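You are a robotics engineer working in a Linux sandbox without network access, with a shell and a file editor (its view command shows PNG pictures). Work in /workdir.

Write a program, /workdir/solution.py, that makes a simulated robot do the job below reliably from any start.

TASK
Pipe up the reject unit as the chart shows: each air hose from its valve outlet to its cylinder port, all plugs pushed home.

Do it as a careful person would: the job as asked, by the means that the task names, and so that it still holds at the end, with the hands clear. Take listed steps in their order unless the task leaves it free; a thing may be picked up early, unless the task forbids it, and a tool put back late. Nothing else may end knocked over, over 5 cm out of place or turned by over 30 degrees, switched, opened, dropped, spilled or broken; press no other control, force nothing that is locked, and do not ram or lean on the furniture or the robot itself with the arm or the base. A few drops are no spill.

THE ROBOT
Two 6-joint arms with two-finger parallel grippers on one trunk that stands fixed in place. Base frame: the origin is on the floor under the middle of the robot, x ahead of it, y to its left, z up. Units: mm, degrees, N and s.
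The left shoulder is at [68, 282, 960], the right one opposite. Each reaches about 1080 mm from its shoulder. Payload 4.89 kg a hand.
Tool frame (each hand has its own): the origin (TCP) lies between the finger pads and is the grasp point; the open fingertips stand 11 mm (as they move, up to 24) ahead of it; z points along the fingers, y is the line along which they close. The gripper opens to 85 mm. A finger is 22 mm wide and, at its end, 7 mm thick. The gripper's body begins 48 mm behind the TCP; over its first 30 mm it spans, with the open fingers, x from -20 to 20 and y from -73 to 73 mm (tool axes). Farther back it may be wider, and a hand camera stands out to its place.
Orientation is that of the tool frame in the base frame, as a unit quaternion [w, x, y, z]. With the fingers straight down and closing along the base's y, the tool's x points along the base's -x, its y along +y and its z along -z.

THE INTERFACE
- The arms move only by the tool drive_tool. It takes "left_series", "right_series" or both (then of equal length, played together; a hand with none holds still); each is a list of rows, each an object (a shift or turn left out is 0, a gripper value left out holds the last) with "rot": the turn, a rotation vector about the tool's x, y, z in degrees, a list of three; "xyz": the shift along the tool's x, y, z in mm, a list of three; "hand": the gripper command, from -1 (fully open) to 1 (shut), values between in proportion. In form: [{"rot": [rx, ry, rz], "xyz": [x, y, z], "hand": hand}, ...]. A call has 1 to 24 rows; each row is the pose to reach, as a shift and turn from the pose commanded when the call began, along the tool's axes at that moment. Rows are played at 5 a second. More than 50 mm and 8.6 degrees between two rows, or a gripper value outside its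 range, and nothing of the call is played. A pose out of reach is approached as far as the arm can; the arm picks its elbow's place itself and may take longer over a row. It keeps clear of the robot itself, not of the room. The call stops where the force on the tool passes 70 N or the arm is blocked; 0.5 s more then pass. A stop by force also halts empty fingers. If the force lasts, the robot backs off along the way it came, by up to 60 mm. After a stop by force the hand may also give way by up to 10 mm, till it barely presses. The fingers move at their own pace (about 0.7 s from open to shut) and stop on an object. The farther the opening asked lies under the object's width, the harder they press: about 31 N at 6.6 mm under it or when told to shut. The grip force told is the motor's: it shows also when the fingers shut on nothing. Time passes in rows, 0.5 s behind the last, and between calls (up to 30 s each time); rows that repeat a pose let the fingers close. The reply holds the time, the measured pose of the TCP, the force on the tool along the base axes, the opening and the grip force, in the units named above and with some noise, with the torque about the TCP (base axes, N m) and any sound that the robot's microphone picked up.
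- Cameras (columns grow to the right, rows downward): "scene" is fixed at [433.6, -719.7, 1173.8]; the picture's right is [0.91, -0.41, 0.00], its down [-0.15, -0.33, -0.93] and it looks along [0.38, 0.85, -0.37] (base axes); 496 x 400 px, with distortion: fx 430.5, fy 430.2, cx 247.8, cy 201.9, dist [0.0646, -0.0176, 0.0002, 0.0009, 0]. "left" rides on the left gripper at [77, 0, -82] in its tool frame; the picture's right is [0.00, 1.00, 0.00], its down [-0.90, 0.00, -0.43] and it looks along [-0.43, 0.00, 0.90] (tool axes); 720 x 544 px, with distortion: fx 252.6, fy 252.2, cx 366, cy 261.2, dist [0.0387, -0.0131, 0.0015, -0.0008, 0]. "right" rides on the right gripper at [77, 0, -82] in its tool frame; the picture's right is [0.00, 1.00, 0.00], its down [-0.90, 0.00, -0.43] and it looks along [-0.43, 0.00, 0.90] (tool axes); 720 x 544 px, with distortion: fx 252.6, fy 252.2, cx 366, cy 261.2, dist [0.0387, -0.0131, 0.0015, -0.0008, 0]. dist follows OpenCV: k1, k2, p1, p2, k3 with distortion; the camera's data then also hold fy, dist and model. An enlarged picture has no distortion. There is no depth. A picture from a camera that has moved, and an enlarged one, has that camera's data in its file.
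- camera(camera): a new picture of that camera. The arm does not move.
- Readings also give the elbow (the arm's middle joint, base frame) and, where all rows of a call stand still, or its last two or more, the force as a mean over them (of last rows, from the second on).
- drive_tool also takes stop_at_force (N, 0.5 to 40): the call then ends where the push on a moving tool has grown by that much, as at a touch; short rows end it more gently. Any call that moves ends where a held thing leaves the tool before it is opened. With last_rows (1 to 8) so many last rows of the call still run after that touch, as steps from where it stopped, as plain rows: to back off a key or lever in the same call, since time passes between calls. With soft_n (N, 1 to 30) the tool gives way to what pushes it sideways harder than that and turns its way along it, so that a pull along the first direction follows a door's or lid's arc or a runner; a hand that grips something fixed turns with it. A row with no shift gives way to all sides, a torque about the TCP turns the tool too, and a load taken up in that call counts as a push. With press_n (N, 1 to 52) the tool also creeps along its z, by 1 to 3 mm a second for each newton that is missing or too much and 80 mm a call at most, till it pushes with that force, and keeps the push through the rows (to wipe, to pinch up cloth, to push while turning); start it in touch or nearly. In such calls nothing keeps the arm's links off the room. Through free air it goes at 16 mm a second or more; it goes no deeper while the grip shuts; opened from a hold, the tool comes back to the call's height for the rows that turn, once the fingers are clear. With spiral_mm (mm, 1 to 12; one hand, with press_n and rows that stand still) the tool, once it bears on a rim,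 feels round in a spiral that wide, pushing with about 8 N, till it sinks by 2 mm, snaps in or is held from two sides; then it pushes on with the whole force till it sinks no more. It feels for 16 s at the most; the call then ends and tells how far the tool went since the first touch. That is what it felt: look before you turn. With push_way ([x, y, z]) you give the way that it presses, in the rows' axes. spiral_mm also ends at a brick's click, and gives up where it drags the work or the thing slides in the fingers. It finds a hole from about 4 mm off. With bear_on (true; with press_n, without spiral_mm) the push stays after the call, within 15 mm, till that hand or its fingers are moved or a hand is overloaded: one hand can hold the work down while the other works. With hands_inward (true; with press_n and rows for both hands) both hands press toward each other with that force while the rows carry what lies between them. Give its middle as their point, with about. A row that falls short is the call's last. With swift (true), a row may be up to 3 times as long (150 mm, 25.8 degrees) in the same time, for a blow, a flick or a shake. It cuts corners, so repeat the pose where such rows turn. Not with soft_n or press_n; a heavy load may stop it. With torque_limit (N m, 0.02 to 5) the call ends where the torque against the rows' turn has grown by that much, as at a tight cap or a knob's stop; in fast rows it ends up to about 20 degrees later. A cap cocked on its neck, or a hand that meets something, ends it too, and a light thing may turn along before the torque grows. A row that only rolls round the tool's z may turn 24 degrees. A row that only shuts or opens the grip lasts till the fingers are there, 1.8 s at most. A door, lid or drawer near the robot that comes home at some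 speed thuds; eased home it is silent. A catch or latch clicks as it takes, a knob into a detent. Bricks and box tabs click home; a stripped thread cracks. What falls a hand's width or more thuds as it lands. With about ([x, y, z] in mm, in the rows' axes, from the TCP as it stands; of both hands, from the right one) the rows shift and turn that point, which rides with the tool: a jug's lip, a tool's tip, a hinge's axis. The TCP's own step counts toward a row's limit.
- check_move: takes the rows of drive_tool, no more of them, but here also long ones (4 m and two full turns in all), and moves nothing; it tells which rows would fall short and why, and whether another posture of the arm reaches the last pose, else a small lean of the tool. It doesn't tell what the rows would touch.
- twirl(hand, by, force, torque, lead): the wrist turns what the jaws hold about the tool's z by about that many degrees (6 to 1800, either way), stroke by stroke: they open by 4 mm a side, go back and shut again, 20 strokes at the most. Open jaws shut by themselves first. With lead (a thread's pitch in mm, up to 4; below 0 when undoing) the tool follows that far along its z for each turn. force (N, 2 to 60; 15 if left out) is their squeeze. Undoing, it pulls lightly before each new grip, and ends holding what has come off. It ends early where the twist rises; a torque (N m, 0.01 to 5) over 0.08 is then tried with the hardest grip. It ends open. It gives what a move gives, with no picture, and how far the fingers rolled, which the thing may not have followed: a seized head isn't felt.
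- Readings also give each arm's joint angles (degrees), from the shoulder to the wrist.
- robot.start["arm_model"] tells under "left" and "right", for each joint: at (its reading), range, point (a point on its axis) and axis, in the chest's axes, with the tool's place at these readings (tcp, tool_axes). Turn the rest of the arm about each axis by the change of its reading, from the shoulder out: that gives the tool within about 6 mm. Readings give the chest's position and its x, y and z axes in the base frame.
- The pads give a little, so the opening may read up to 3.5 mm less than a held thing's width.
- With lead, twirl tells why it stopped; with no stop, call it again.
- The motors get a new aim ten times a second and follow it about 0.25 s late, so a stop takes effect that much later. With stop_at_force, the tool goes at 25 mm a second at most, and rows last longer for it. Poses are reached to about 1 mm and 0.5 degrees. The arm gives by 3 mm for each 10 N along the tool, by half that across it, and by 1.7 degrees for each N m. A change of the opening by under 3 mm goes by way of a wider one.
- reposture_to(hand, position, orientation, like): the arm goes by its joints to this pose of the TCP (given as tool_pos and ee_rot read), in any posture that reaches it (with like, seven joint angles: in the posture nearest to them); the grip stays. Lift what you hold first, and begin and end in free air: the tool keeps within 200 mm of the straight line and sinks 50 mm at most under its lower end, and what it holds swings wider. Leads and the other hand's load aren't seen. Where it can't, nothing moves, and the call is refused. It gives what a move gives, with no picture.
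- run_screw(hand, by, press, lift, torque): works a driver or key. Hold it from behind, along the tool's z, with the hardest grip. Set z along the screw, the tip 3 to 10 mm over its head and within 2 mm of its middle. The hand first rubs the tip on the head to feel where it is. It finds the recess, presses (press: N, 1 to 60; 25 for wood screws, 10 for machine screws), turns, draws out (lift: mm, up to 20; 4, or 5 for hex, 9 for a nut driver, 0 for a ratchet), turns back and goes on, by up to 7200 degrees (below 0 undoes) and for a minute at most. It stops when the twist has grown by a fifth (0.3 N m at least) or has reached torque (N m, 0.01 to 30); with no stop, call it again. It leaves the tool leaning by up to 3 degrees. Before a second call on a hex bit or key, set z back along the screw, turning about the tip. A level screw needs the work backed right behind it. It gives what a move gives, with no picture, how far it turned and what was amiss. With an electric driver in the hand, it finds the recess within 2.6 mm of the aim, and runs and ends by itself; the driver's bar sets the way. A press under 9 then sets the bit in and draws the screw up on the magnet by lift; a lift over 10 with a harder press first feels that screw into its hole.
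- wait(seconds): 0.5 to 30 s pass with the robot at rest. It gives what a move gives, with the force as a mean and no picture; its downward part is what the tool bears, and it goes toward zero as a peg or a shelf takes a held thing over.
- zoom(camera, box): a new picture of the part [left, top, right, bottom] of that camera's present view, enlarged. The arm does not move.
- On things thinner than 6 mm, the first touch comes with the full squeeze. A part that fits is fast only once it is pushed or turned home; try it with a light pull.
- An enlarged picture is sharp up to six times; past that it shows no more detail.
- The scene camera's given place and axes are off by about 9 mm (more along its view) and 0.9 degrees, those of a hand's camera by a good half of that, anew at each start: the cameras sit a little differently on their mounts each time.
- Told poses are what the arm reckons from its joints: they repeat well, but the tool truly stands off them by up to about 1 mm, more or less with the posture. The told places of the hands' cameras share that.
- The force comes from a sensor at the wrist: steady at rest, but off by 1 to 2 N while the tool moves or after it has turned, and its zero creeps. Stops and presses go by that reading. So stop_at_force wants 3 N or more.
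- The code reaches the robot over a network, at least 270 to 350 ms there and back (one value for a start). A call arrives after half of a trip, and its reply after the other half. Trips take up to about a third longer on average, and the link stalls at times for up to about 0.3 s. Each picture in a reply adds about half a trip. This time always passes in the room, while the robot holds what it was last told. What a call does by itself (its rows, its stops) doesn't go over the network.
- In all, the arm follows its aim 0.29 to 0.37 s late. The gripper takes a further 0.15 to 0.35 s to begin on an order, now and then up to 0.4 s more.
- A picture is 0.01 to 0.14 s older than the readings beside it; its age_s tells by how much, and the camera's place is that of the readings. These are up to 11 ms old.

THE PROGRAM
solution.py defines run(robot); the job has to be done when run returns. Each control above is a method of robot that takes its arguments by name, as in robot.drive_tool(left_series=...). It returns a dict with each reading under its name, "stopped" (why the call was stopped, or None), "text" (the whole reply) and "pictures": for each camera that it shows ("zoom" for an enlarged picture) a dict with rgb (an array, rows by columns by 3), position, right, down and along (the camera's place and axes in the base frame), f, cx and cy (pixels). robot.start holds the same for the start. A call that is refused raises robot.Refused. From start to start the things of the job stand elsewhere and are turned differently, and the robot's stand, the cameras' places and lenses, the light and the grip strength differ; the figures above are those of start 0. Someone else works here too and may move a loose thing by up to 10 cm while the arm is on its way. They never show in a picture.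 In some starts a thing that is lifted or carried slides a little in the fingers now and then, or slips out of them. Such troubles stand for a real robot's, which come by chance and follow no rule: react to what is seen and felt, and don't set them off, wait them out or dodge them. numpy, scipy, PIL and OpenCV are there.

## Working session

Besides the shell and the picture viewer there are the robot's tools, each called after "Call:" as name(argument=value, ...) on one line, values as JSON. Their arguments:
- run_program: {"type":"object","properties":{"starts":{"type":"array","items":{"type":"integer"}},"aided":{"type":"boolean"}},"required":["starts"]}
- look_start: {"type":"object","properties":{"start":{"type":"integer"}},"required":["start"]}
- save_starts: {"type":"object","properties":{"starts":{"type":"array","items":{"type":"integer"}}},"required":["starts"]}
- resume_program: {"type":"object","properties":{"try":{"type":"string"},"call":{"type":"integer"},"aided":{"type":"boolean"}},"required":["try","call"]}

Start 0 reads:
time_s: 0.0
left_tool_pos: [554.4, 313.0, 1136.6]
left_ee_rot: [0.0, 0.0, 1.0, 0.0]
left_force: [0.0, 0.0, 0.0]
left_wrist_torque: [0.0, 0.0, 0.0]
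left_finger_gap: 85.0
left_grip_force: 0.0
left_joint angles: [-3.1, -0.6, 0.0, 91.5, 90.9, 90.0, -3.1]
left_elbow: [56.1, 412.9, 1385.1]
right_tool_pos: [522.5, -202.0, 1133.2]
right_ee_rot: [0.0, 0.0, 1.0, 0.0]
right_force: [0.0, 0.0, 0.0]
right_wrist_torque: [0.0, 0.0, 0.0]
right_finger_gap: 85.0
right_grip_force: 0.0
right_joint angles: [10.0, 0.2, 0.0, 91.2, 91.4, 90.0, 10.0]
right_elbow: [61.1, -413.0, 1385.0]
chest position: [-0.1, -0.1, 959.9]
chest axes: [[1.0, 0.0, 0.0], [0.0, 1.0, 0.0], [0.0, 0.0, 1.0]]
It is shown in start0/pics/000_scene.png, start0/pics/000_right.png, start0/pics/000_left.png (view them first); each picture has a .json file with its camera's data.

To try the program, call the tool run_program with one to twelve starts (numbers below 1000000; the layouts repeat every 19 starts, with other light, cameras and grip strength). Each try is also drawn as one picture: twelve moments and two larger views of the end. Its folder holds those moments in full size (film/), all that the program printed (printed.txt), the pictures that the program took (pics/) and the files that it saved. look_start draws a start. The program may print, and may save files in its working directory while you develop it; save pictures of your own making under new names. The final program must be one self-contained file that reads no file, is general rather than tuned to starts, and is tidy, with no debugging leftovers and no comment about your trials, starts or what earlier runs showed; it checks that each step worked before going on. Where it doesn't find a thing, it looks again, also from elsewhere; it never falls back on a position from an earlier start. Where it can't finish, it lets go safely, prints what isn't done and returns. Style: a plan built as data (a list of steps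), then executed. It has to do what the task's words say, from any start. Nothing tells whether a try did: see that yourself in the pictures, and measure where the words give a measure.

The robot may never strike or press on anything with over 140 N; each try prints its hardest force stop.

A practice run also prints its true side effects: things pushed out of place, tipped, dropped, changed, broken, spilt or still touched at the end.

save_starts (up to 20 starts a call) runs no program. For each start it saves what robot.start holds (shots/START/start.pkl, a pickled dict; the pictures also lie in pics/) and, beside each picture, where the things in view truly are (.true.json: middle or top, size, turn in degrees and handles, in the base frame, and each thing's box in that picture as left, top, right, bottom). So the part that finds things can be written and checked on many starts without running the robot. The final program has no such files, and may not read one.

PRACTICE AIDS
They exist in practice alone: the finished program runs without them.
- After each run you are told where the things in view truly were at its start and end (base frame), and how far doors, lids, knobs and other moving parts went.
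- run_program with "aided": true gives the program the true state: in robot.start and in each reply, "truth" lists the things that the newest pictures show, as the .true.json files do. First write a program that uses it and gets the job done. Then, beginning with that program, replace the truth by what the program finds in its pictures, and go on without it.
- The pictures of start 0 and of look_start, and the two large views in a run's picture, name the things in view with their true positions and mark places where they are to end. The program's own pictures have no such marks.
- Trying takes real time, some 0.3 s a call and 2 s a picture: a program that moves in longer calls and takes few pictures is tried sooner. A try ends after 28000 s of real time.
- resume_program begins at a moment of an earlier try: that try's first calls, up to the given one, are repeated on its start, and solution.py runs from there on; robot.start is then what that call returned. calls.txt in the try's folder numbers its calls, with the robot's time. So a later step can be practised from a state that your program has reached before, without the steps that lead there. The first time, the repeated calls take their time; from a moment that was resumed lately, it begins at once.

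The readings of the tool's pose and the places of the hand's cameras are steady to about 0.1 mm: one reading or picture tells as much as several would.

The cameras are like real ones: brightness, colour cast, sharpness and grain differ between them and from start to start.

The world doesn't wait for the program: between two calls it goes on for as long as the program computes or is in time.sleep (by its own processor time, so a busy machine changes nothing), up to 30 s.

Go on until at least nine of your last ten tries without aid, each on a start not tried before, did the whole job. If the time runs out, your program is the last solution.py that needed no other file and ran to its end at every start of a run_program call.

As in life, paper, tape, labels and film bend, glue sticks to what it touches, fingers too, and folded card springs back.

```bash
cd /workdir; ls -laR . | head -50; cat start0/pics/*.json; nproc; free -g; python3 -c "import cv2, scipy, numpy; print(cv2.__version__, scipy.__version__, numpy.__version__)"
```

```text
.:
total 16
drwxr-xr-x  4 agent agent 4096 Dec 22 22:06 .
drwxr-xr-x 22 root  root  4096 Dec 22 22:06 ..
drwxr-xr-x  2 agent agent 4096 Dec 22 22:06 pics
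drwxr-xr-x  3 agent agent 4096 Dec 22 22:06 start0

./pics:
total 8
drwxr-xr-x 2 agent agent 4096 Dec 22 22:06 .
drwxr-xr-x 4 agent agent 4096 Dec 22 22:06 ..

./start0:
total 12
drwxr-xr-x 3 agent agent 4096 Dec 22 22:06 .
drwxr-xr-x 4 agent agent 4096 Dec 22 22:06 ..
drwxr-xr-x 2 agent agent 4096 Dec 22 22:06 pics

./start0/pics:
total 1364
drwxr-xr-x 2 agent agent   4096 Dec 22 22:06 .
drwxr-xr-x 3 agent agent   4096 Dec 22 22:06 ..
-rw-r--r-- 1 agent agent    271 Jan  1  1970 000_left.json
-rw-r--r-- 1 agent agent 563079 Jan  1  1970 000_left.png
-rw-r--r-- 1 agent agent    273 Jan  1  1970 000_right.json
-rw-r--r-- 1 agent agent 516318 Jan  1  1970 000_right.png
-rw-r--r-- 1 agent agent    275 Jan  1  1970 000_scene.json
-rw-r--r-- 1 agent agent 287376 Jan  1  1970 000_scene.png
{"position": [478.2, 313.3, 1218.5], "right": [-0.0, 1.0, -0.0007], "down": [0.9028, 0.0004, 0.4302], "along": [0.4302, -0.0006, -0.9028], "f": 252.6, "cx": 366.0, "cy": 261.2, "fy": 252.2, "dist": [0.0387, -0.0131, 0.0015, -0.0008, 0], "model": "radial", "age_s": 0.046}{"position": [445.4, -202.1, 1213.9], "right": [-0.0005, 1.0, -0.001], "down": [0.9034, 0.0008, 0.4288], "along": [0.4288, -0.0007, -0.9034], "f": 252.6, "cx": 366.0, "cy": 261.2, "fy": 252.2, "dist": [0.0387, -0.0131, 0.0015, -0.0008, 0], "model": "radial", "age_s": 0.03}{"position": [433.6, -719.7, 1173.8], "right": [0.9106, -0.4132, 0.0], "down": [-0.1516, -0.3341, -0.9303], "along": [0.3844, 0.8471, -0.3669], "f": 430.5, "cx": 247.8, "cy": 201.9, "fy": 430.2, "dist": [0.0646, -0.0176, 0.0002, 0.0009, 0], "model": "radial", "age_s": 0.049}2
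               total        used        free      shared  buff/cache   available
Mem:               3           0           3           0           0           3
Swap:              0           0           0
4.12.0 1.16.1 2.3.5
```

View /workdir/start0/pics/000_scene.png

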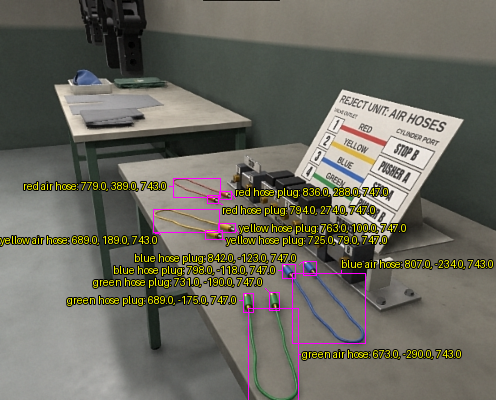

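View /workdir/start0/pics/000_right.png

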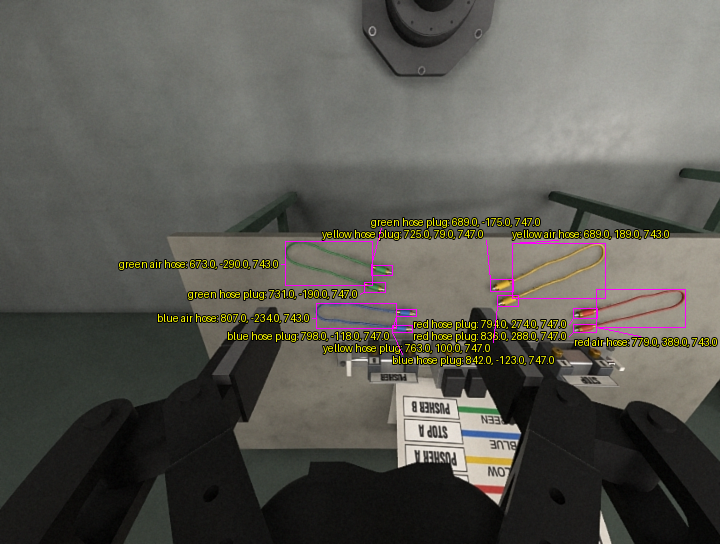

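View /workdir/start0/pics/000_left.png

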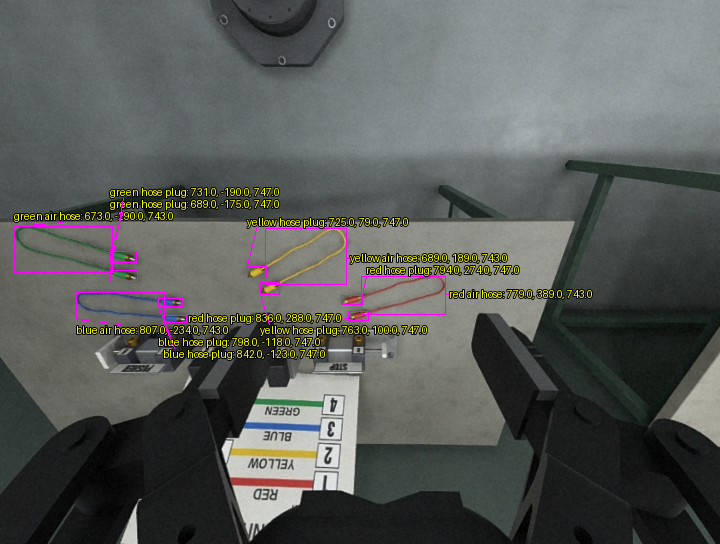

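Call:
save_starts(starts=[0,1,2,3,4,5,6,7,8,9,10,11,12,13,14,15,16,17,18])

```text
shots/0: start.pkl, pics/000_scene.true.json, pics/000_right.true.json, pics/000_left.true.json
shots/1: start.pkl, pics/000_scene.true.json, pics/000_right.true.json, pics/000_left.true.json
shots/2: start.pkl, pics/000_scene.true.json, pics/000_right.true.json, pics/000_left.true.json
shots/3: start.pkl, pics/000_scene.true.json, pics/000_right.true.json, pics/000_left.true.json
shots/4: start.pkl, pics/000_scene.true.json, pics/000_right.true.json, pics/000_left.true.json
shots/5: start.pkl, pics/000_scene.true.json, pics/000_right.true.json, pics/000_left.true.json
shots/6: start.pkl, pics/000_scene.true.json, pics/000_right.true.json, pics/000_left.true.json
shots/7: start.pkl, pics/000_scene.true.json, pics/000_right.true.json, pics/000_left.true.json
shots/8: start.pkl, pics/000_scene.true.json, pics/000_right.true.json, pics/000_left.true.json
shots/9: start.pkl, pics/000_scene.true.json, pics/000_right.true.json, pics/000_left.true.json
shots/10: start.pkl, pics/000_scene.true.json, pics/000_right.true.json, pics/000_left.true.json
shots/11: start.pkl, pics/000_scene.true.json, pics/000_right.true.json, pics/000_left.true.json
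shots/12: start.pkl, pics/000_scene.true.json, pics/000_right.true.json, pics/000_left.true.json
shots/13: start.pkl, pics/000_scene.true.json, pics/000_right.true.json, pics/000_left.true.json
shots/14: start.pkl, pics/000_scene.true.json, pics/000_right.true.json, pics/000_left.true.json
shots/15: start.pkl, pics/000_scene.true.json, pics/000_right.true.json, pics/000_left.true.json
shots/16: start.pkl, pics/000_scene.true.json, pics/000_right.true.json, pics/000_left.true.json
shots/17: start.pkl, pics/000_scene.true.json, pics/000_right.true.json, pics/000_left.true.json
shots/18: start.pkl, pics/000_scene.true.json, pics/000_right.true.json, pics/000_left.true.json
```

```bash
cd /workdir; ls -R shots/0; cat shots/0/pics/000_right.true.json; echo; python3 -c "
import pickle
d=pickle.load(open('shots/0/start.pkl','rb'))
for k,v in d.items():
    if k=='pictures':
        for c,p in v.items(): print(c,{a:(b if a!='rgb' else b.shape) for a,b in p.items()})
    else: print(k,repr(v))
"
```

```text
shots/0:
pics
start.pkl

shots/0/pics:
000_left.json
000_left.png
000_left.true.json
000_right.json
000_right.png
000_right.true.json
000_scene.json
000_scene.png
000_scene.true.json
{"time_s": 0.0, "things": [{"name": "red air hose", "centre": [779.0, 389.0, 743.0], "corners": [[740.0, 458.0, 742.0], [788.0, 294.0, 747.0], [829.0, 307.0, 747.0], [770.0, 470.0, 742.0]], "top_z": 747.0, "box": [596, 289, 685, 327]}, {"name": "red hose plug", "centre": [794.0, 274.0, 747.0], "size": [14.0, 14.0, 46.0], "yaw": -162.0, "tilt": 90, "foot_top_z": [740.0, 754.0], "box": [573, 308, 597, 318]}, {"name": "red hose plug", "centre": [836.0, 288.0, 747.0], "size": [14.0, 14.0, 46.0], "yaw": -162.0, "tilt": 90, "foot_top_z": [740.0, 754.0], "box": [573, 324, 596, 332]}, {"name": "yellow air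 hose", "centre": [689.0, 189.0, 743.0], "corners": [[633.0, 246.0, 742.0], [715.0, 97.0, 747.0], [753.0, 118.0, 747.0], [665.0, 264.0, 742.0]], "top_z": 747.0, "box": [512, 243, 605, 298]}, {"name": "yellow hose plug", "centre": [725.0, 79.0, 747.0], "size": [14.0, 14.0, 46.0], "yaw": -151.0, "tilt": 90, "foot_top_z": [740.0, 754.0], "box": [490, 279, 513, 291]}, {"name": "yellow hose plug", "centre": [763.0, 100.0, 747.0], "size": [14.0, 14.0, 46.0], "yaw": -151.0, "tilt": 90, "foot_top_z": [740.0, 754.0], "box": [497, 295, 518, 306]}, {"name": "blue air hose", "centre": [807.0, -234.0, 743.0], "corners": [[782.0, -310.0, 742.0], [814.0, -316.0, 742.0], [839.0, -144.0, 747.0], [796.0, -139.0, 747.0]], "top_z": 747.0, "box": [316, 303, 396, 328]}, {"name": "blue hose plug", "centre": [798.0, -118.0, 747.0], "size": [14.0, 14.0, 46.0], "yaw": -7.0, "tilt": 90, "foot_top_z": [740.0, 754.0], "box": [396, 309, 416, 316]}, {"name": "blue hose plug", "centre": [842.0, -123.0, 747.0], "size": [14.0, 14.0, 46.0], "yaw": -7.0, "tilt": 90, "foot_top_z": [740.0, 754.0], "box": [392, 325, 412, 332]}, {"name": "green air hose", "centre": [673.0, -290.0, 743.0], "corners": [[633.0, -354.0, 742.0], [666.0, -368.0, 742.0], [724.0, -209.0, 747.0], [682.0, -195.0, 747.0]], "top_z": 747.0, "box": [285, 241, 372, 285]}, {"name": "green hose plug", "centre": [689.0, -175.0, 747.0], "size": [14.0, 14.0, 46.0], "yaw": -19.0, "tilt": 90, "foot_top_z": [740.0, 754.0], "box": [371, 265, 392, 275]}, {"name": "green hose plug", "centre": [731.0, -190.0, 747.0], "size": [14.0, 14.0, 46.0], "yaw": -19.0, "tilt": 90, "foot_top_z": [740.0, 754.0], "box": [364, 282, 385, 292]}]}
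stopped None
text 'time_s: 0.0\nleft_tool_pos: [554.4, 313.0, 1136.6]\nleft_ee_rot: [0.0, 0.0, 1.0, 0.0]\nleft_force: [0.0, 0.0, 0.0]\nleft_wrist_torque: [0.0, 0.0, 0.0]\nleft_finger_gap: 85.0\nleft_grip_force: 0.0\nleft_joint angles: [-3.1, -0.6, 0.0, 91.5, 90.9, 90.0, -3.1]\nleft_elbow: [56.1, 412.9, 1385.1]\nright_tool_pos: [522.5, -202.0, 1133.2]\nright_ee_rot: [0.0, 0.0, 1.0, 0.0]\nright_force: [0.0, 0.0, 0.0]\nright_wrist_torque: [0.0, 0.0, 0.0]\nright_finger_gap: 85.0\nright_grip_force: 0.0\nright_joint angles: [10.0, 0.2, 0.0, 91.2, 91.4, 90.0, 10.0]\nright_elbow: [61.1, -413.0, 1385.0]\nchest position: [-0.1, -0.1, 959.9]\nchest axes: [[1.0, 0.0, 0.0], [0.0, 1.0, 0.0], [0.0, 0.0, 1.0]]'
time_s 0.0
left_tool_pos [554.4, 313.0, 1136.6]
left_ee_rot [0.0, 0.0, 1.0, 0.0]
left_force [0.0, 0.0, 0.0]
left_wrist_torque [0.0, 0.0, 0.0]
left_finger_gap 85.0
left_grip_force 0.0
left_joint angles [-3.1, -0.6, 0.0, 91.5, 90.9, 90.0, -3.1]
left_elbow [56.1, 412.9, 1385.1]
right_tool_pos [522.5, -202.0, 1133.2]
right_ee_rot [0.0, 0.0, 1.0, 0.0]
right_force [0.0, 0.0, 0.0]
right_wrist_torque [0.0, 0.0, 0.0]
right_finger_gap 85.0
right_grip_force 0.0
right_joint angles [10.0, 0.2, 0.0, 91.2, 91.4, 90.0, 10.0]
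right_elbow [61.1, -413.0, 1385.0]
chest position [-0.1, -0.1, 959.9]
chest axes [[1.0, 0.0, 0.0], [0.0, 1.0, 0.0], [0.0, 0.0, 1.0]]
scene {'position': array([ 433.6, -719.7, 1173.8]), 'right': array([ 0.9106, -0.4132,  0.    ]), 'down': array([-0.1516, -0.3341, -0.9303]), 'along': array([ 0.3844,  0.8471, -0.3669]), 'f': 430.5, 'cx': 247.8, 'cy': 201.9, 'fy': 430.2, 'dist': array([ 0.0646, -0.0176,  0.0002,  0.0009,  0.    ]), 'model': 'radial', 'age_s': 0.049, 'rgb': (400, 496, 3)}
right {'position': array([ 445.4, -202.1, 1213.9]), 'right': array([-5.e-04,  1.e+00, -1.e-03]), 'down': array([9.034e-01, 8.000e-04, 4.288e-01]), 'along': array([ 4.288e-01, -7.000e-04, -9.034e-01]), 'f': 252.6, 'cx': 366.0, 'cy': 261.2, 'fy': 252.2, 'dist': array([ 0.0387, -0.0131,  0.0015, -0.0008,  0.    ]), 'model': 'radial', 'age_s': 0.03, 'rgb': (544, 720, 3)}
left {'position': array([ 478.2,  313.3, 1218.5]), 'right': array([-0.e+00,  1.e+00, -7.e-04]), 'down': array([9.028e-01, 4.000e-04, 4.302e-01]), 'along': array([ 4.302e-01, -6.000e-04, -9.028e-01]), 'f': 252.6, 'cx': 366.0, 'cy': 261.2, 'fy': 252.2, 'dist': array([ 0.0387, -0.0131,  0.0015, -0.0008,  0.    ]), 'model': 'radial', 'age_s': 0.046, 'rgb': (544, 720, 3)}
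arm_model {'left': {'at': [-3.14, -0.58, 0.0, 91.5, 90.94, 90.0, -3.14], 'range': [[-170.0, 170.0], [-95.0, 112.0], [0.0, 0.0], [2.0, 164.0], [-66.0, 273.0], [-170.0, 170.0], [-175.0, 175.0]], 'point': [[60.0, 420.0, 0.0], [67.6, 282.2, 0.0], [67.6, 282.2, 0.0], [56.1, 412.8, 425.0], [447.5, 434.2, 418.7], [454.4, 307.4, 418.7], [554.3, 312.9, 318.7]], 'axis': [[0.0, 0.0, -1.0], [-0.0547, 0.9985, 0.0], [0.0, 0.0, 0.0], [-0.0547, 0.9985, 0.0], [0.0547, -0.9985, 0.0], [0.9985, 0.0547, 0.0002], [-0.0002, -0.0001, 1.0]], 'slides': [False, False, False, False, False, False, False], 'tcp': [554.3, 312.9, 176.6], 'tool_axes': [[-1.0, 0.0, -0.0002], [0.0, 1.0, 0.0001], [0.0002, 0.0001, -1.0]]}, 'right': {'at': [10.04, 0.24, 0.0, 91.18, 91.38, 90.01, 10.02], 'range': [[-170.0, 170.0], [-95.0, 112.0], [0.0, 0.0], [2.0, 164.0], [-66.0, 273.0], [-170.0, 170.0], [-175.0, 175.0]], 'point': [[60.0, -420.0, 0.0], [36.0, -284.1, 0.0], [36.0, -284.1, 0.0], [60.6, -412.8, 425.0], [446.4, -344.5, 415.3], [424.3, -219.4, 415.3], [522.7, -202.0, 315.2]], 'axis': [[0.0, 0.0, 1.0], [-0.1743, 0.9847, 0.0], [0.0, 0.0, 0.0], [-0.1743, 0.9847, 0.0], [0.1743, -0.9847, 0.0], [-0.9847, -0.1743, 0.0007], [-0.0006, -0.0002, -1.0]], 'slides': [False, False, False, False, False, False, False], 'tcp': [522.6, -202.1, 173.2], 'tool_axes': [[-1.0, -0.0003, 0.0006], [-0.0003, 1.0, -0.0002], [-0.0006, -0.0002, -1.0]]}}
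```

```bash
cd /workdir; mkdir -p w; python3 -c "
import pickle,numpy as np,cv2
ims=[]
for s in range(19):
    d=pickle.load(open(f'shots/{s}/start.pkl','rb'))
    im=np.array(d['pictures']['scene']['rgb'])[...,::-1].copy()
    cv2.putText(im,str(s),(5,25),0,0.8,(0,255,255),2)
    ims.append(im)
    print(s,d['left_tool_pos'],d['right_tool_pos'],d['pictures']['scene']['position'],d['chest position'],im.shape, d['pictures']['left']['f'])
ims.append(ims[0]*0)
cv2.imwrite('w/sc1.png',np.vstack([np.hstack(ims[i*4:i*4+4]) for i in range(3)]))
cv2.imwrite('w/sc2.png',np.vstack([np.hstack(ims[i*4:i*4+4]) for i in range(3,5)]))
"
```

```text
0 [554.4, 313.0, 1136.6] [522.5, -202.0, 1133.2] [ 433.6 -719.7 1173.8] [-0.1, -0.1, 959.9] (400, 496, 3) 252.6
1 [570.5, 249.1, 1136.1] [512.1, -228.0, 1057.6] [ 614.4 1165.8 1305.6] [0.1, -0.0, 960.1] (400, 496, 3) 252.6
2 [578.7, 220.4, 1131.6] [608.3, -279.4, 1029.5] [ 254.9 -710.2 1158.7] [0.0, 0.0, 960.0] (400, 496, 3) 252.6
3 [570.2, 183.1, 1029.4] [526.8, -191.7, 1122.6] [ 664.9 -853.7 1160.5] [-0.1, -0.0, 960.1] (400, 496, 3) 252.6
4 [576.8, 243.5, 1104.1] [517.8, -214.4, 1114.1] [ -38.2 1405.2 1243.2] [0.0, 0.1, 960.0] (400, 496, 3) 252.6
5 [542.1, 143.4, 1090.3] [600.8, -303.6, 1100.8] [ 435.  1069.1 1235.8] [0.1, 0.1, 960.2] (400, 496, 3) 252.6
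6 [587.5, 292.1, 1098.5] [600.7, -289.4, 1039.3] [  201.9 -1028.8  1313.9] [-0.0, 0.1, 959.9] (400, 496, 3) 252.6
7 [640.6, 271.8, 1030.3] [549.1, -238.7, 1079.3] [ 288.2  727.9 1111. ] [-0.1, 0.0, 959.9] (400, 496, 3) 252.6
8 [510.5, 231.7, 1127.0] [562.1, -235.2, 1111.9] [  134.4 -1006.1  1400.7] [-0.0, 0.2, 959.9] (400, 496, 3) 252.6
9 [529.6, 183.9, 1133.2] [527.2, -189.2, 1053.6] [ 379.5  728.3 1265.1] [0.1, 0.1, 960.0] (400, 496, 3) 252.6
10 [526.9, 190.6, 1133.0] [607.5, -205.7, 1093.6] [ 163.4 -648.  1175.7] [-0.2, 0.0, 959.9] (400, 496, 3) 252.6
11 [592.3, 145.3, 1067.0] [681.2, -326.5, 1071.9] [ 333.1 1080.5 1167.9] [0.1, -0.0, 960.1] (400, 496, 3) 252.6
12 [579.0, 313.9, 1092.7] [514.0, -223.6, 1072.0] [ 444.9  775.2 1282.4] [-0.1, 0.2, 960.1] (400, 496, 3) 252.6
13 [548.8, 110.9, 1089.5] [615.0, -402.9, 1068.4] [ 631.6  712.1 1264.2] [0.2, 0.1, 960.0] (400, 496, 3) 252.6
14 [659.4, 263.2, 1079.6] [535.0, -167.7, 1039.3] [ 455.6  799.4 1220.9] [-0.0, 0.0, 959.9] (400, 496, 3) 252.6
15 [600.8, 141.0, 1089.6] [546.3, -281.7, 1132.6] [ 206.3  551.9 1213.4] [-0.0, 0.1, 960.2] (400, 496, 3) 252.6
16 [598.1, 197.0, 1062.0] [641.0, -365.9, 1107.9] [ 305.1  686.9 1176.4] [-0.2, 0.1, 960.0] (400, 496, 3) 252.6
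17 [563.0, 259.3, 1049.6] [518.5, -214.2, 1109.8] [ 397.1  790.3 1203.8] [-0.2, 0.1, 960.0] (400, 496, 3) 252.6
18 [643.3, 242.1, 1105.3] [523.2, -201.1, 1118.6] [ 246.4 -757.2 1104.7] [-0.1, 0.1, 960.0] (400, 496, 3) 252.6
```

View /workdir/w/sc1.png

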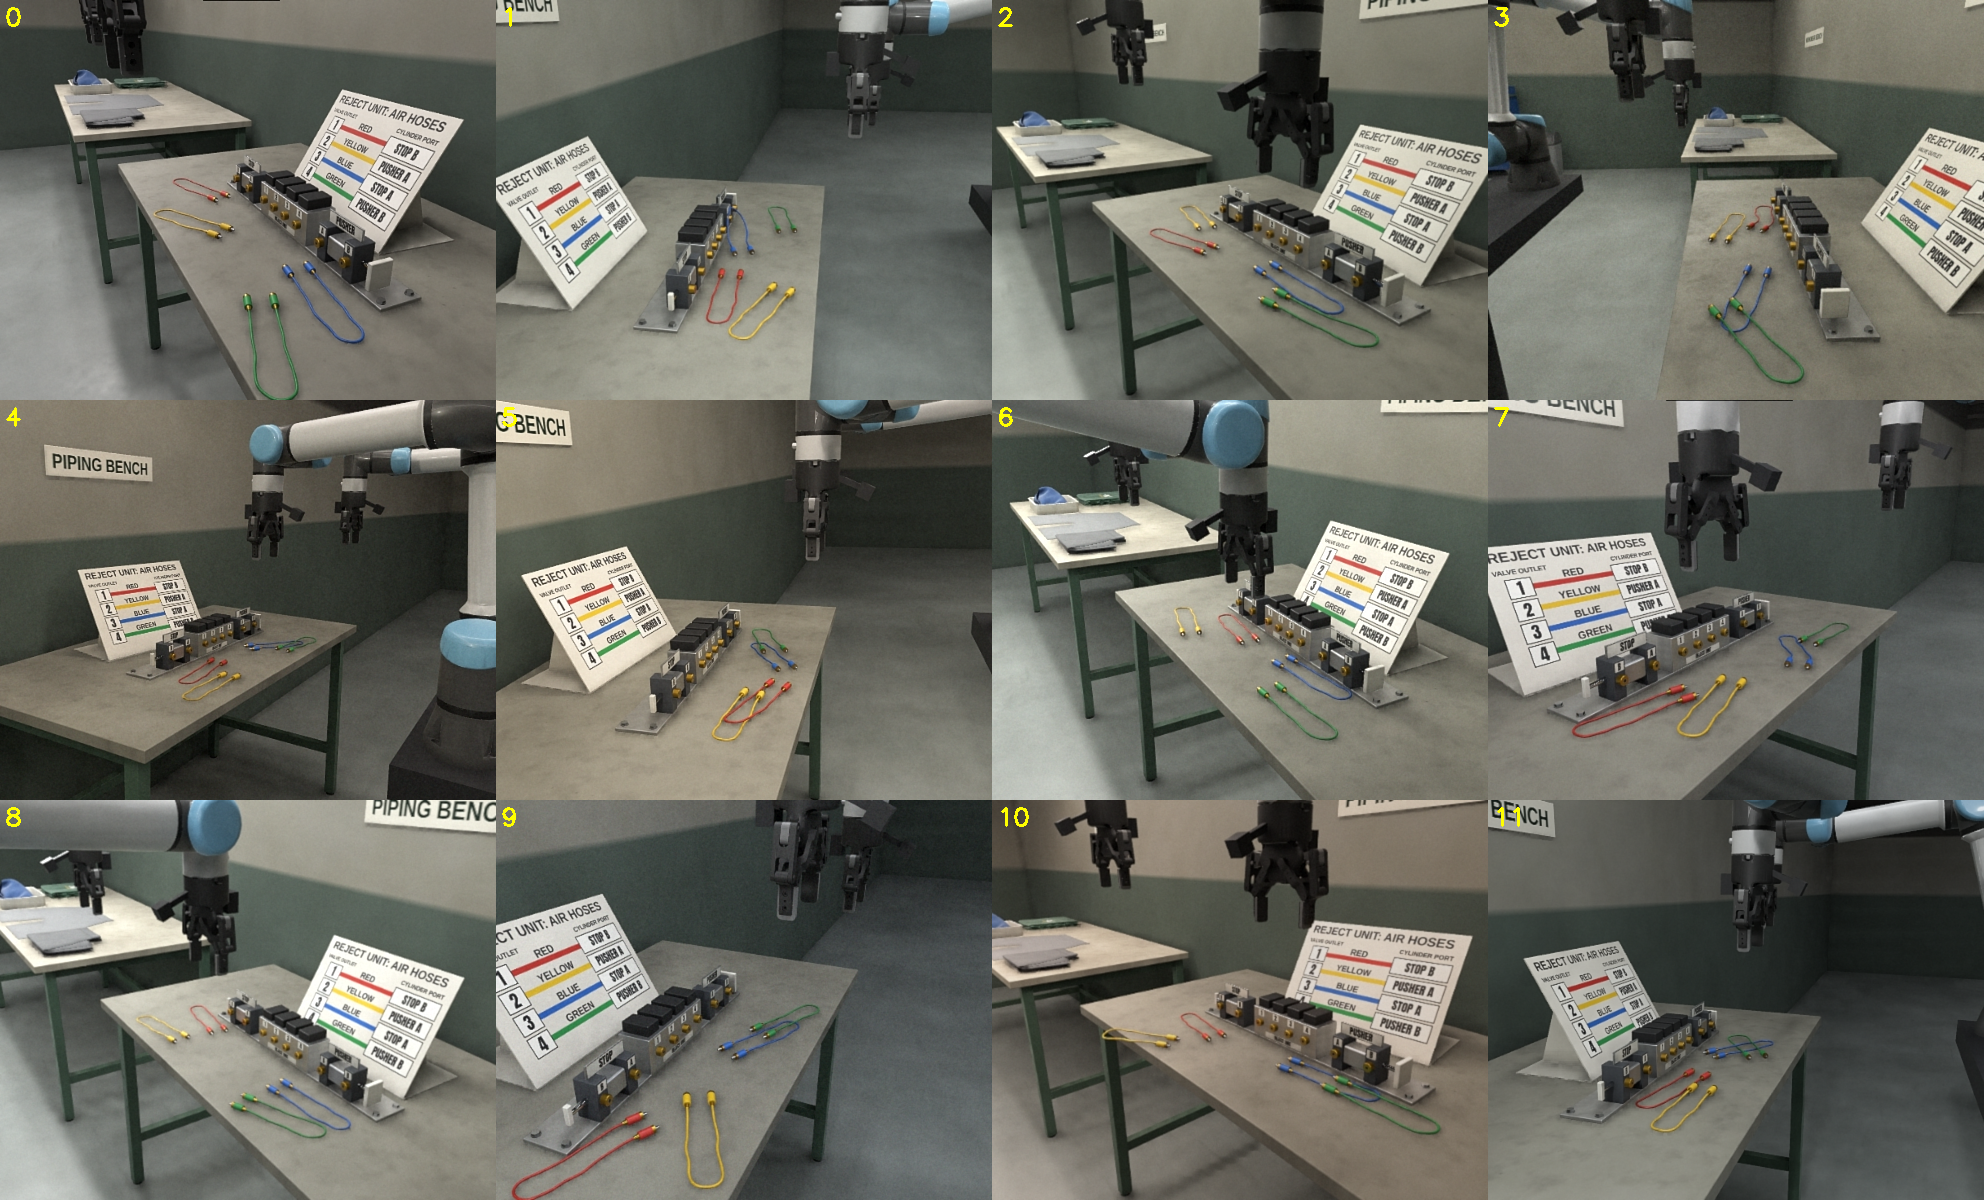

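View /workdir/w/sc2.png

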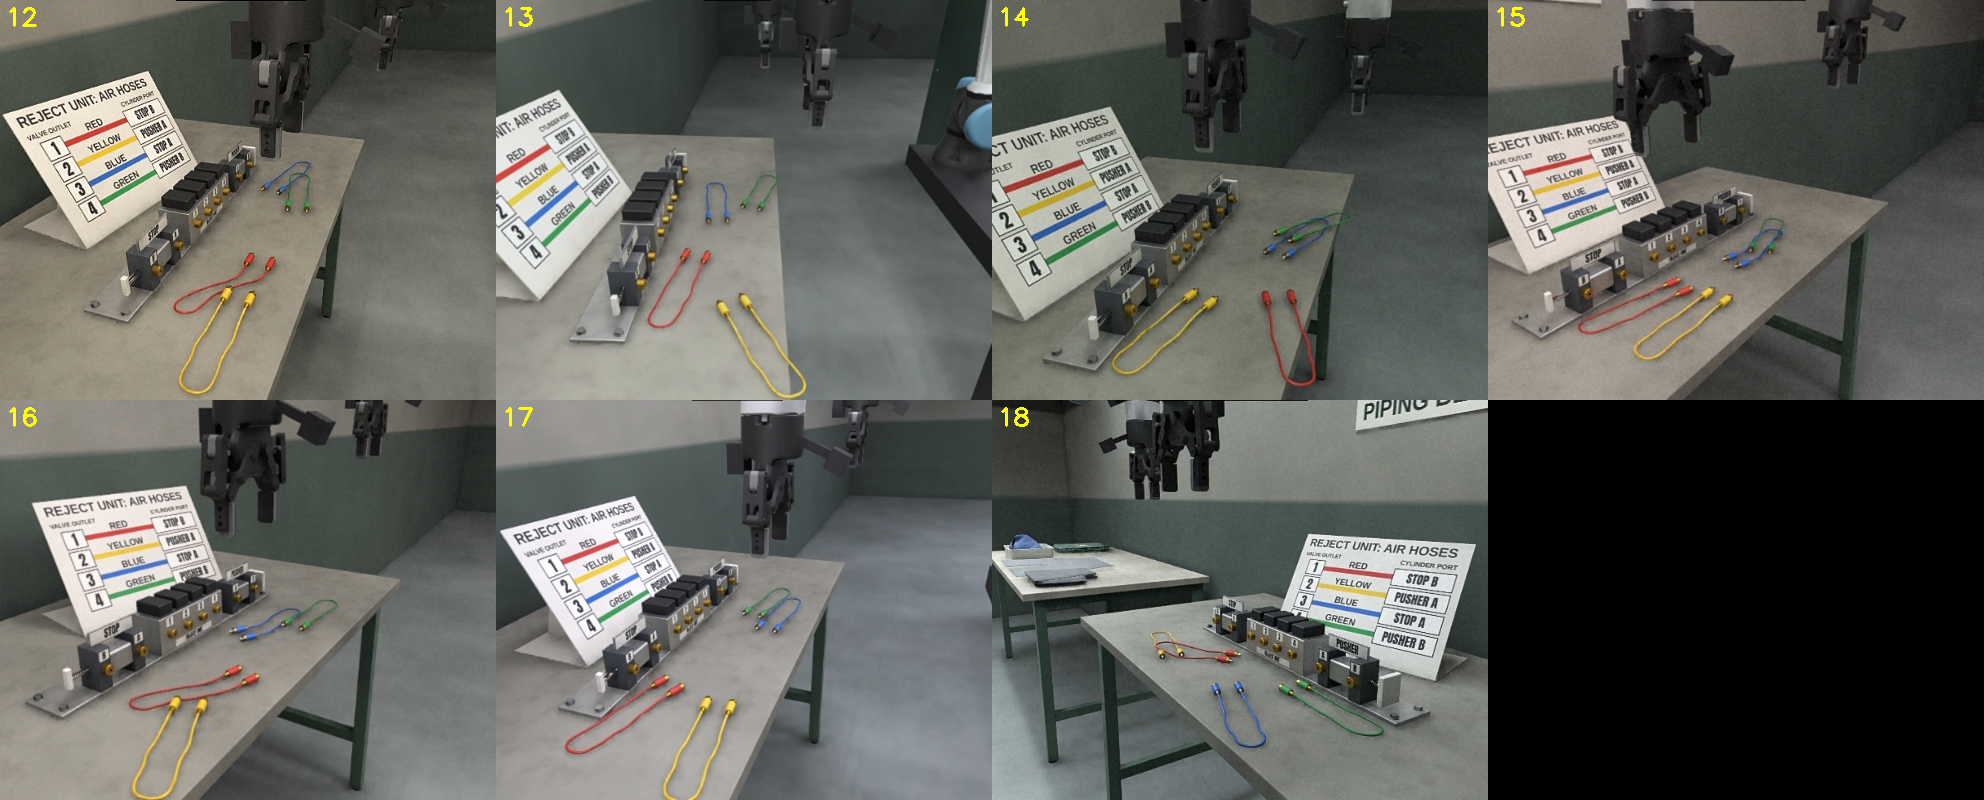

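```bash
cd /workdir; python3 -c "
import json,pickle
for s in range(19):
    th={}
    for c in ['scene','left','right']:
        for t in json.load(open(f'shots/{s}/pics/000_{c}.true.json'))['things']:
            th[(t['name'],tuple(t['centre']))]=t
    d=pickle.load(open(f'shots/{s}/start.pkl','rb'))
    print('start',s,d['left_ee_rot'],d['right_ee_rot'], d['pictures']['left']['cx'],d['pictures']['right']['cx'],d['pictures']['scene']['f'])
    for k,t in sorted(th.items()):
        if 'air hose' in k[0]: continue
        print('  ',k[0],t['centre'],t.get('yaw'),t.get('tilt'),end=';')
    print()
"
```

```text
start 0 [0.0, 0.0, 1.0, 0.0] [0.0, 0.0, 1.0, 0.0] 366.0 366.0 430.5
   blue hose plug [798.0, -118.0, 747.0] -7.0 90;   blue hose plug [842.0, -123.0, 747.0] -7.0 90;   green hose plug [689.0, -175.0, 747.0] -19.0 90;   green hose plug [731.0, -190.0, 747.0] -19.0 90;   red hose plug [794.0, 274.0, 747.0] -162.0 90;   red hose plug [836.0, 288.0, 747.0] -162.0 90;   yellow hose plug [725.0, 79.0, 747.0] -151.0 90;   yellow hose plug [763.0, 100.0, 747.0] -151.0 90;
start 1 [0.0, 0.0, 1.0, 0.0] [0.0, 0.0, 1.0, 0.0] 366.0 366.0 532.1
   blue hose plug [794.0, -53.0, 747.0] 21.0 90;   blue hose plug [835.0, -37.0, 747.0] 21.0 90;   green hose plug [696.0, -213.0, 747.0] 15.0 90;   green hose plug [739.0, -201.0, 747.0] 15.0 90;   red hose plug [798.0, 82.0, 747.0] -177.0 90;   red hose plug [842.0, 84.0, 747.0] -177.0 90;   yellow hose plug [677.0, 147.0, 747.0] 160.0 90;   yellow hose plug [719.0, 132.0, 747.0] 160.0 90;
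start 2 [-0.001, 0.0, 1.0, 0.0] [0.0, 0.0, 1.0, 0.0] 366.0 366.0 421.9
   blue hose plug [739.0, -48.0, 747.0] 1.0 90;   blue hose plug [783.0, -45.0, 747.0] 2.0 90;   green hose plug [679.0, -159.0, 747.0] 17.0 90;   green hose plug [720.0, -146.0, 747.0] 10.0 90;   red hose plug [678.0, 108.0, 747.0] -163.0 90;   red hose plug [719.0, 121.0, 747.0] -163.0 90;   yellow hose plug [746.0, 251.0, 747.0] 168.0 90;   yellow hose plug [789.0, 242.0, 747.0] 168.0 90;
start 3 [0.0, 0.0, 1.0, 0.0] [0.0, 0.0, 1.0, 0.0] 366.0 366.0 388.4
   blue hose plug [719.0, -99.0, 747.0] -19.0 90;   blue hose plug [760.0, -113.0, 747.0] -19.0 90;   green hose plug [648.0, -249.0, 747.0] 28.0 90;   green hose plug [687.0, -228.0, 747.0] 29.0 90;   red hose plug [745.0, 145.0, 747.0] 145.0 90;   red hose plug [780.0, 120.0, 747.0] 145.0 90;   yellow hose plug [640.0, 73.0, 747.0] 163.0 90;   yellow hose plug [682.0, 60.0, 747.0] 163.0 90;
start 4 [0.0, 0.0, 1.0, 0.0] [0.0, 0.0, 1.0, 0.0] 366.0 366.0 532.1
   blue hose plug [781.0, -90.0, 747.0] -32.0 90;   blue hose plug [818.0, -114.0, 747.0] -32.0 90;   green hose plug [678.0, -142.0, 747.0] -6.0 90;   green hose plug [722.0, -147.0, 747.0] -6.0 90;   red hose plug [786.0, 100.0, 747.0] -178.0 90;   red hose plug [829.0, 103.0, 747.0] -173.0 90;   yellow hose plug [687.0, 188.0, 747.0] 177.0 90;   yellow hose plug [729.0, 194.0, 747.0] 175.0 90;
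start 5 [0.0, -0.002, 1.0, 0.0] [0.0, 0.0, 1.0, 0.0] 366.0 366.0 532.1
   blue hose plug [630.0, -160.0, 747.0] 35.0 90;   blue hose plug [667.0, -136.0, 747.0] 32.0 90;   green hose plug [671.0, -274.0, 747.0] 30.0 90;   green hose plug [727.0, -254.0, 747.0] 21.0 89;   red hose plug [623.0, -27.0, 747.0] 165.0 90;   red hose plug [664.0, -41.0, 747.0] 162.0 90;   yellow hose plug [670.0, 27.0, 747.0] 176.0 90;   yellow hose plug [709.0, 20.0, 747.0] 172.0 90;
start 6 [-0.001, -0.001, 1.0, 0.0] [0.0, -0.001, 1.0, 0.0] 366.0 366.0 532.1
   blue hose plug [805.0, -74.0, 747.0] 8.0 90;   blue hose plug [848.0, -67.0, 747.0] 8.0 90;   green hose plug [707.0, -173.0, 747.0] 2.0 90;   green hose plug [752.0, -172.0, 747.0] 2.0 90;   red hose plug [790.0, 83.0, 747.0] 173.0 90;   red hose plug [834.0, 78.0, 747.0] 173.0 90;   yellow hose plug [680.0, 208.0, 747.0] 164.0 90;   yellow hose plug [722.0, 196.0, 747.0] 164.0 90;
start 7 [0.0, 0.0, 1.0, 0.0] [0.0, 0.0, 1.0, 0.0] 366.0 366.0 441.3
   blue hose plug [661.0, -93.0, 747.0] 16.0 90;   blue hose plug [703.0, -82.0, 747.0] 16.0 90;   green hose plug [699.0, -231.0, 747.0] -3.0 90;   green hose plug [743.0, -234.0, 747.0] -3.0 90;   red hose plug [779.0, 169.0, 747.0] 160.0 90;   red hose plug [819.0, 154.0, 747.0] 160.0 90;   yellow hose plug [732.0, 63.0, 747.0] -167.0 90;   yellow hose plug [774.0, 73.0, 747.0] -167.0 90;
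start 8 [0.0, 0.0, 1.0, 0.0] [0.0, 0.0, 1.0, 0.0] 366.0 366.0 532.1
   blue hose plug [764.0, -165.0, 747.0] 7.0 90;   blue hose plug [808.0, -159.0, 747.0] 7.0 90;   green hose plug [659.0, -180.0, 747.0] 23.0 90;   green hose plug [700.0, -163.0, 747.0] 23.0 90;   red hose plug [797.0, 185.0, 747.0] 170.0 90;   red hose plug [840.0, 177.0, 747.0] 170.0 90;   yellow hose plug [682.0, 192.0, 747.0] -173.0 90;   yellow hose plug [725.0, 197.0, 747.0] -173.0 90;
start 9 [0.0, 0.0, 1.0, 0.0] [-0.001, -0.001, 1.0, 0.0] 366.0 366.0 471.4
   blue hose plug [701.0, -36.0, 747.0] -25.0 90;   blue hose plug [742.0, -55.0, 747.0] -25.0 90;   green hose plug [674.0, -144.0, 747.0] -20.0 90;   green hose plug [714.0, -162.0, 747.0] -22.0 90;   red hose plug [744.0, 241.0, 747.0] 151.0 90;   red hose plug [782.0, 220.0, 747.0] 151.0 90;   yellow hose plug [689.0, 119.0, 747.0] -149.0 90;   yellow hose plug [727.0, 141.0, 747.0] -149.0 90;
start 10 [0.0, 0.0, 1.0, 0.0] [0.0, 0.0, 1.0, 0.0] 366.0 366.0 419.7
   blue hose plug [747.0, -83.0, 747.0] 9.0 90;   blue hose plug [790.0, -76.0, 747.0] 9.0 90;   green hose plug [754.0, -200.0, 747.0] 3.0 90;   green hose plug [798.0, -197.0, 747.0] 3.0 89;   red hose plug [716.0, 163.0, 747.0] 169.0 90;   red hose plug [759.0, 154.0, 747.0] 169.0 90;   yellow hose plug [609.0, 199.0, 747.0] -154.0 90;   yellow hose plug [649.0, 218.0, 747.0] -154.0 90;
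start 11 [0.0, 0.0, 1.0, 0.0] [0.0, -0.001, 1.0, 0.0] 366.0 366.0 532.1
   blue hose plug [748.0, -149.0, 747.0] -30.0 90;   blue hose plug [783.0, -177.0, 747.0] -34.0 89;   green hose plug [645.0, -199.0, 747.0] 33.0 90;   green hose plug [682.0, -173.0, 747.0] 35.0 89;   red hose plug [731.0, 1.0, 747.0] 168.0 90;   red hose plug [773.0, -8.0, 747.0] 168.0 90;   yellow hose plug [688.0, 77.0, 747.0] 177.0 90;   yellow hose plug [732.0, 74.0, 747.0] 177.0 90;
start 12 [0.001, 0.0, 1.0, 0.0] [0.0, 0.0, 1.0, 0.0] 366.0 366.0 443.5
   blue hose plug [721.0, -200.0, 747.0] -12.0 90;   blue hose plug [765.0, -208.0, 747.0] -11.0 90;   green hose plug [640.0, -137.0, 747.0] 12.0 90;   green hose plug [683.0, -127.0, 747.0] 12.0 90;   red hose plug [654.0, 105.0, 747.0] -180.0 90;   red hose plug [697.0, 105.0, 747.0] -180.0 90;   yellow hose plug [657.0, 214.0, 747.0] -179.0 90;   yellow hose plug [701.0, 215.0, 747.0] -179.0 90;
start 13 [0.0, 0.001, 1.0, 0.0] [0.001, 0.0, 1.0, 0.0] 366.0 366.0 428.9
   blue hose plug [695.0, -164.0, 747.0] 7.0 90;   blue hose plug [738.0, -159.0, 747.0] 7.0 90;   green hose plug [613.0, -223.0, 747.0] -14.0 90;   green hose plug [656.0, -234.0, 747.0] -14.0 90;   red hose plug [726.0, 0.0, 747.0] 170.0 90;   red hose plug [769.0, -8.0, 747.0] 170.0 90;   yellow hose plug [641.0, 128.0, 747.0] -151.0 90;   yellow hose plug [679.0, 149.0, 747.0] -151.0 90;
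start 14 [-0.001, 0.0, 1.0, 0.001] [0.0, 0.0, 1.0, 0.0] 366.0 366.0 490.0
   blue hose plug [644.0, -79.0, 747.0] -23.0 90;   blue hose plug [688.0, -89.0, 747.0] -17.0 90;   green hose plug [646.0, -154.0, 747.0] -34.0 90;   green hose plug [685.0, -177.0, 747.0] -33.0 89;   red hose plug [606.0, 72.0, 747.0] -157.0 90;   red hose plug [646.0, 90.0, 747.0] -157.0 90;   yellow hose plug [733.0, 132.0, 747.0] 164.0 90;   yellow hose plug [775.0, 118.0, 747.0] 164.0 90;
start 15 [-0.001, 0.001, 1.0, -0.001] [0.0, 0.0, 1.0, 0.0] 366.0 366.0 452.1
   blue hose plug [698.0, -166.0, 747.0] -16.0 90;   blue hose plug [740.0, -178.0, 747.0] -16.0 90;   green hose plug [685.0, -264.0, 747.0] 21.0 90;   green hose plug [727.0, -248.0, 747.0] 21.0 90;   red hose plug [727.0, -11.0, 747.0] 166.0 90;   red hose plug [769.0, -22.0, 747.0] 166.0 90;   yellow hose plug [643.0, -31.0, 747.0] 180.0 90;   yellow hose plug [687.0, -31.0, 747.0] 180.0 90;
start 16 [0.0, -0.001, 1.0, 0.0] [0.001, -0.001, 1.0, -0.002] 366.0 366.0 480.6
   blue hose plug [782.0, -112.0, 747.0] -29.0 90;   blue hose plug [820.0, -134.0, 747.0] -29.0 90;   green hose plug [706.0, -224.0, 747.0] -2.0 90;   green hose plug [750.0, -225.0, 747.0] -2.0 90;   red hose plug [688.0, 37.0, 747.0] 166.0 90;   red hose plug [730.0, 27.0, 747.0] 166.0 90;   yellow hose plug [712.0, 149.0, 747.0] -157.0 90;   yellow hose plug [752.0, 166.0, 747.0] -157.0 90;
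start 17 [0.0, -0.001, 1.0, 0.0] [0.001, 0.0, 1.0, 0.0] 366.0 366.0 433.8
   blue hose plug [644.0, -75.0, 747.0] -5.0 90;   blue hose plug [688.0, -78.0, 747.0] -5.0 90;   green hose plug [701.0, -141.0, 747.0] -8.0 90;   green hose plug [745.0, -147.0, 747.0] -8.0 90;   red hose plug [748.0, 221.0, 747.0] 160.0 90;   red hose plug [788.0, 206.0, 747.0] 160.0 90;   yellow hose plug [636.0, 236.0, 747.0] -173.0 90;   yellow hose plug [680.0, 242.0, 747.0] -173.0 90;
start 18 [-0.001, 0.0, 1.0, 0.0] [0.0, 0.0, 1.0, 0.0] 366.0 366.0 451.4
   blue hose plug [648.0, -62.0, 747.0] -20.0 90;   blue hose plug [689.0, -77.0, 747.0] -20.0 90;   green hose plug [758.0, -135.0, 747.0] 1.0 90;   green hose plug [802.0, -134.0, 747.0] 1.0 90;   red hose plug [742.0, 68.0, 747.0] -146.0 90;   red hose plug [779.0, 93.0, 747.0] -146.0 90;   yellow hose plug [637.0, 173.0, 747.0] 165.0 90;   yellow hose plug [679.0, 162.0, 747.0] 165.0 90;
```

```bash
cd /workdir; cat > w/base0.py <<'EOF'
import numpy as np, cv2, pickle, os, time
from scipy.spatial.transform import Rotation as Rot

def tool_axes(heading, tilt, cam_front=True):
    """heading: deg, of horizontal forward dir. tilt: deg lean of z to forward"""
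    h=np.radians(heading); t=np.radians(tilt)
    f=np.array([np.cos(h),np.sin(h),0]); up=np.array([0,0,1.])
    z=f*np.sin(t)-up*np.cos(t)
    x=f*np.cos(t)+up*np.sin(t)
    if not cam_front: x=-x
    return np.column_stack([x,np.cross(z,x),z])
def q2R(q): return Rot.from_quat([q[1],q[2],q[3],q[0]]).as_matrix()
def R2q(R):
    q=Rot.from_matrix(R).as_quat(); return [q[3],q[0],q[1],q[2]]
class Arm:
    def __init__(s,robot,side):
        s.r=robot; s.side=side; s.last=robot.start; s.sync()
    def sync(s):
        s.p=np.array(s.last[s.side+'_tool_pos'],float); s.R=q2R(s.last[s.side+'_ee_rot'])
    def rows(s,p,R,step=40,ang=8):
        d=s.R.T@(np.array(p,float)-s.p); rv=Rot.from_matrix(s.R.T@R).as_rotvec(degrees=True)
        n=int(max(1,np.ceil(np.linalg.norm(d)/step),np.ceil(np.linalg.norm(rv)/ang)))
        return d,rv,n
    def move(s,p,R=None,gap=None,step=40,hold=0,**kw):
        if R is None: R=s.R
        while True:
            d,rv,n=s.rows(p,R,step)
            m=min(n,24-hold)
            rows=[{'xyz':(d*(i+1)/n).tolist(),'rot':(rv*(i+1)/n).tolist()} for i in range(m)]
            rows+= [dict(rows[-1]) for _ in range(hold)]
            if gap is not None:
                for r in rows: r['hand']=1-2*gap/85
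            s.last=s.r.drive_tool(**{s.side+'_series':rows},**kw)
            if s.last['stopped'] or kw.get('press_n') or kw.get('soft_n'):
                s.sync(); return s.last
            s.p=s.p+s.R@(d*m/n); s.R=s.R@Rot.from_rotvec(rv*m/n,degrees=True).as_matrix()
            if m==n: return s.last
    def show(s,tag=''):
        l=s.last;k=s.side+'_'
        e=Rot.from_matrix(s.R.T@q2R(l[k+'ee_rot'])).as_rotvec(degrees=True)
        print(tag,'t',l['time_s'],'cmd',s.p.round(1),'pos',l[k+'tool_pos'],'rerr',e.round(2),'F',l[k+'force'],'T',l[k+'wrist_torque'],'gap',l[k+'finger_gap'],l[k+'grip_force'],'q',l[k+'joint angles'],'stop',l['stopped'],list(l['pictures']))
SH=[]
def keep(name,pic,**kw):
    SH.append((name,pic,kw)); pickle.dump(SH,open('shots.pkl','wb'))
EOF
cat w/base0.py > solution.py; cat >> solution.py <<'EOF'
def run(robot):
    print(os.getcwd(), os.listdir('.'), os.path.exists('/workdir/w'))
    a=Arm(robot,'right')
    a.move([740,-120,900],tool_axes(0,15,False),hold=1); a.show()
    print(a.last['text']); print(a.last.keys()); print(a.last.get('truth'))
    r=robot.camera(camera='right'); keep('a',r['pictures']['right']); print(r['text'])
    r=robot.zoom(camera='right',box=[240,180,480,360]); keep('az',r['pictures']['zoom']); print(r['text'])
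    print({k:(v if k!='rgb' else v.shape) for k,v in r['pictures']['zoom'].items()})
    a.move([780,40,840],tool_axes(0,30,False),hold=1); a.show()
    r=robot.camera(camera='right'); keep('b',r['pictures']['right'])
    r=robot.zoom(camera='right',box=[240,200,480,380]); keep('bz',r['pictures']['zoom'])
    a.move([800,-120,820],tool_axes(0,30,False),hold=1); a.show()
    r=robot.camera(camera='right'); keep('c',r['pictures']['right'])
    r=robot.zoom(camera='right',box=[240,200,480,380]); keep('cz',r['pictures']['zoom'])
    r=robot.zoom(camera='scene',box=[300,210,400,290]); keep('sz',r['pictures']['zoom'])
EOF
```

```text
(no output)
```

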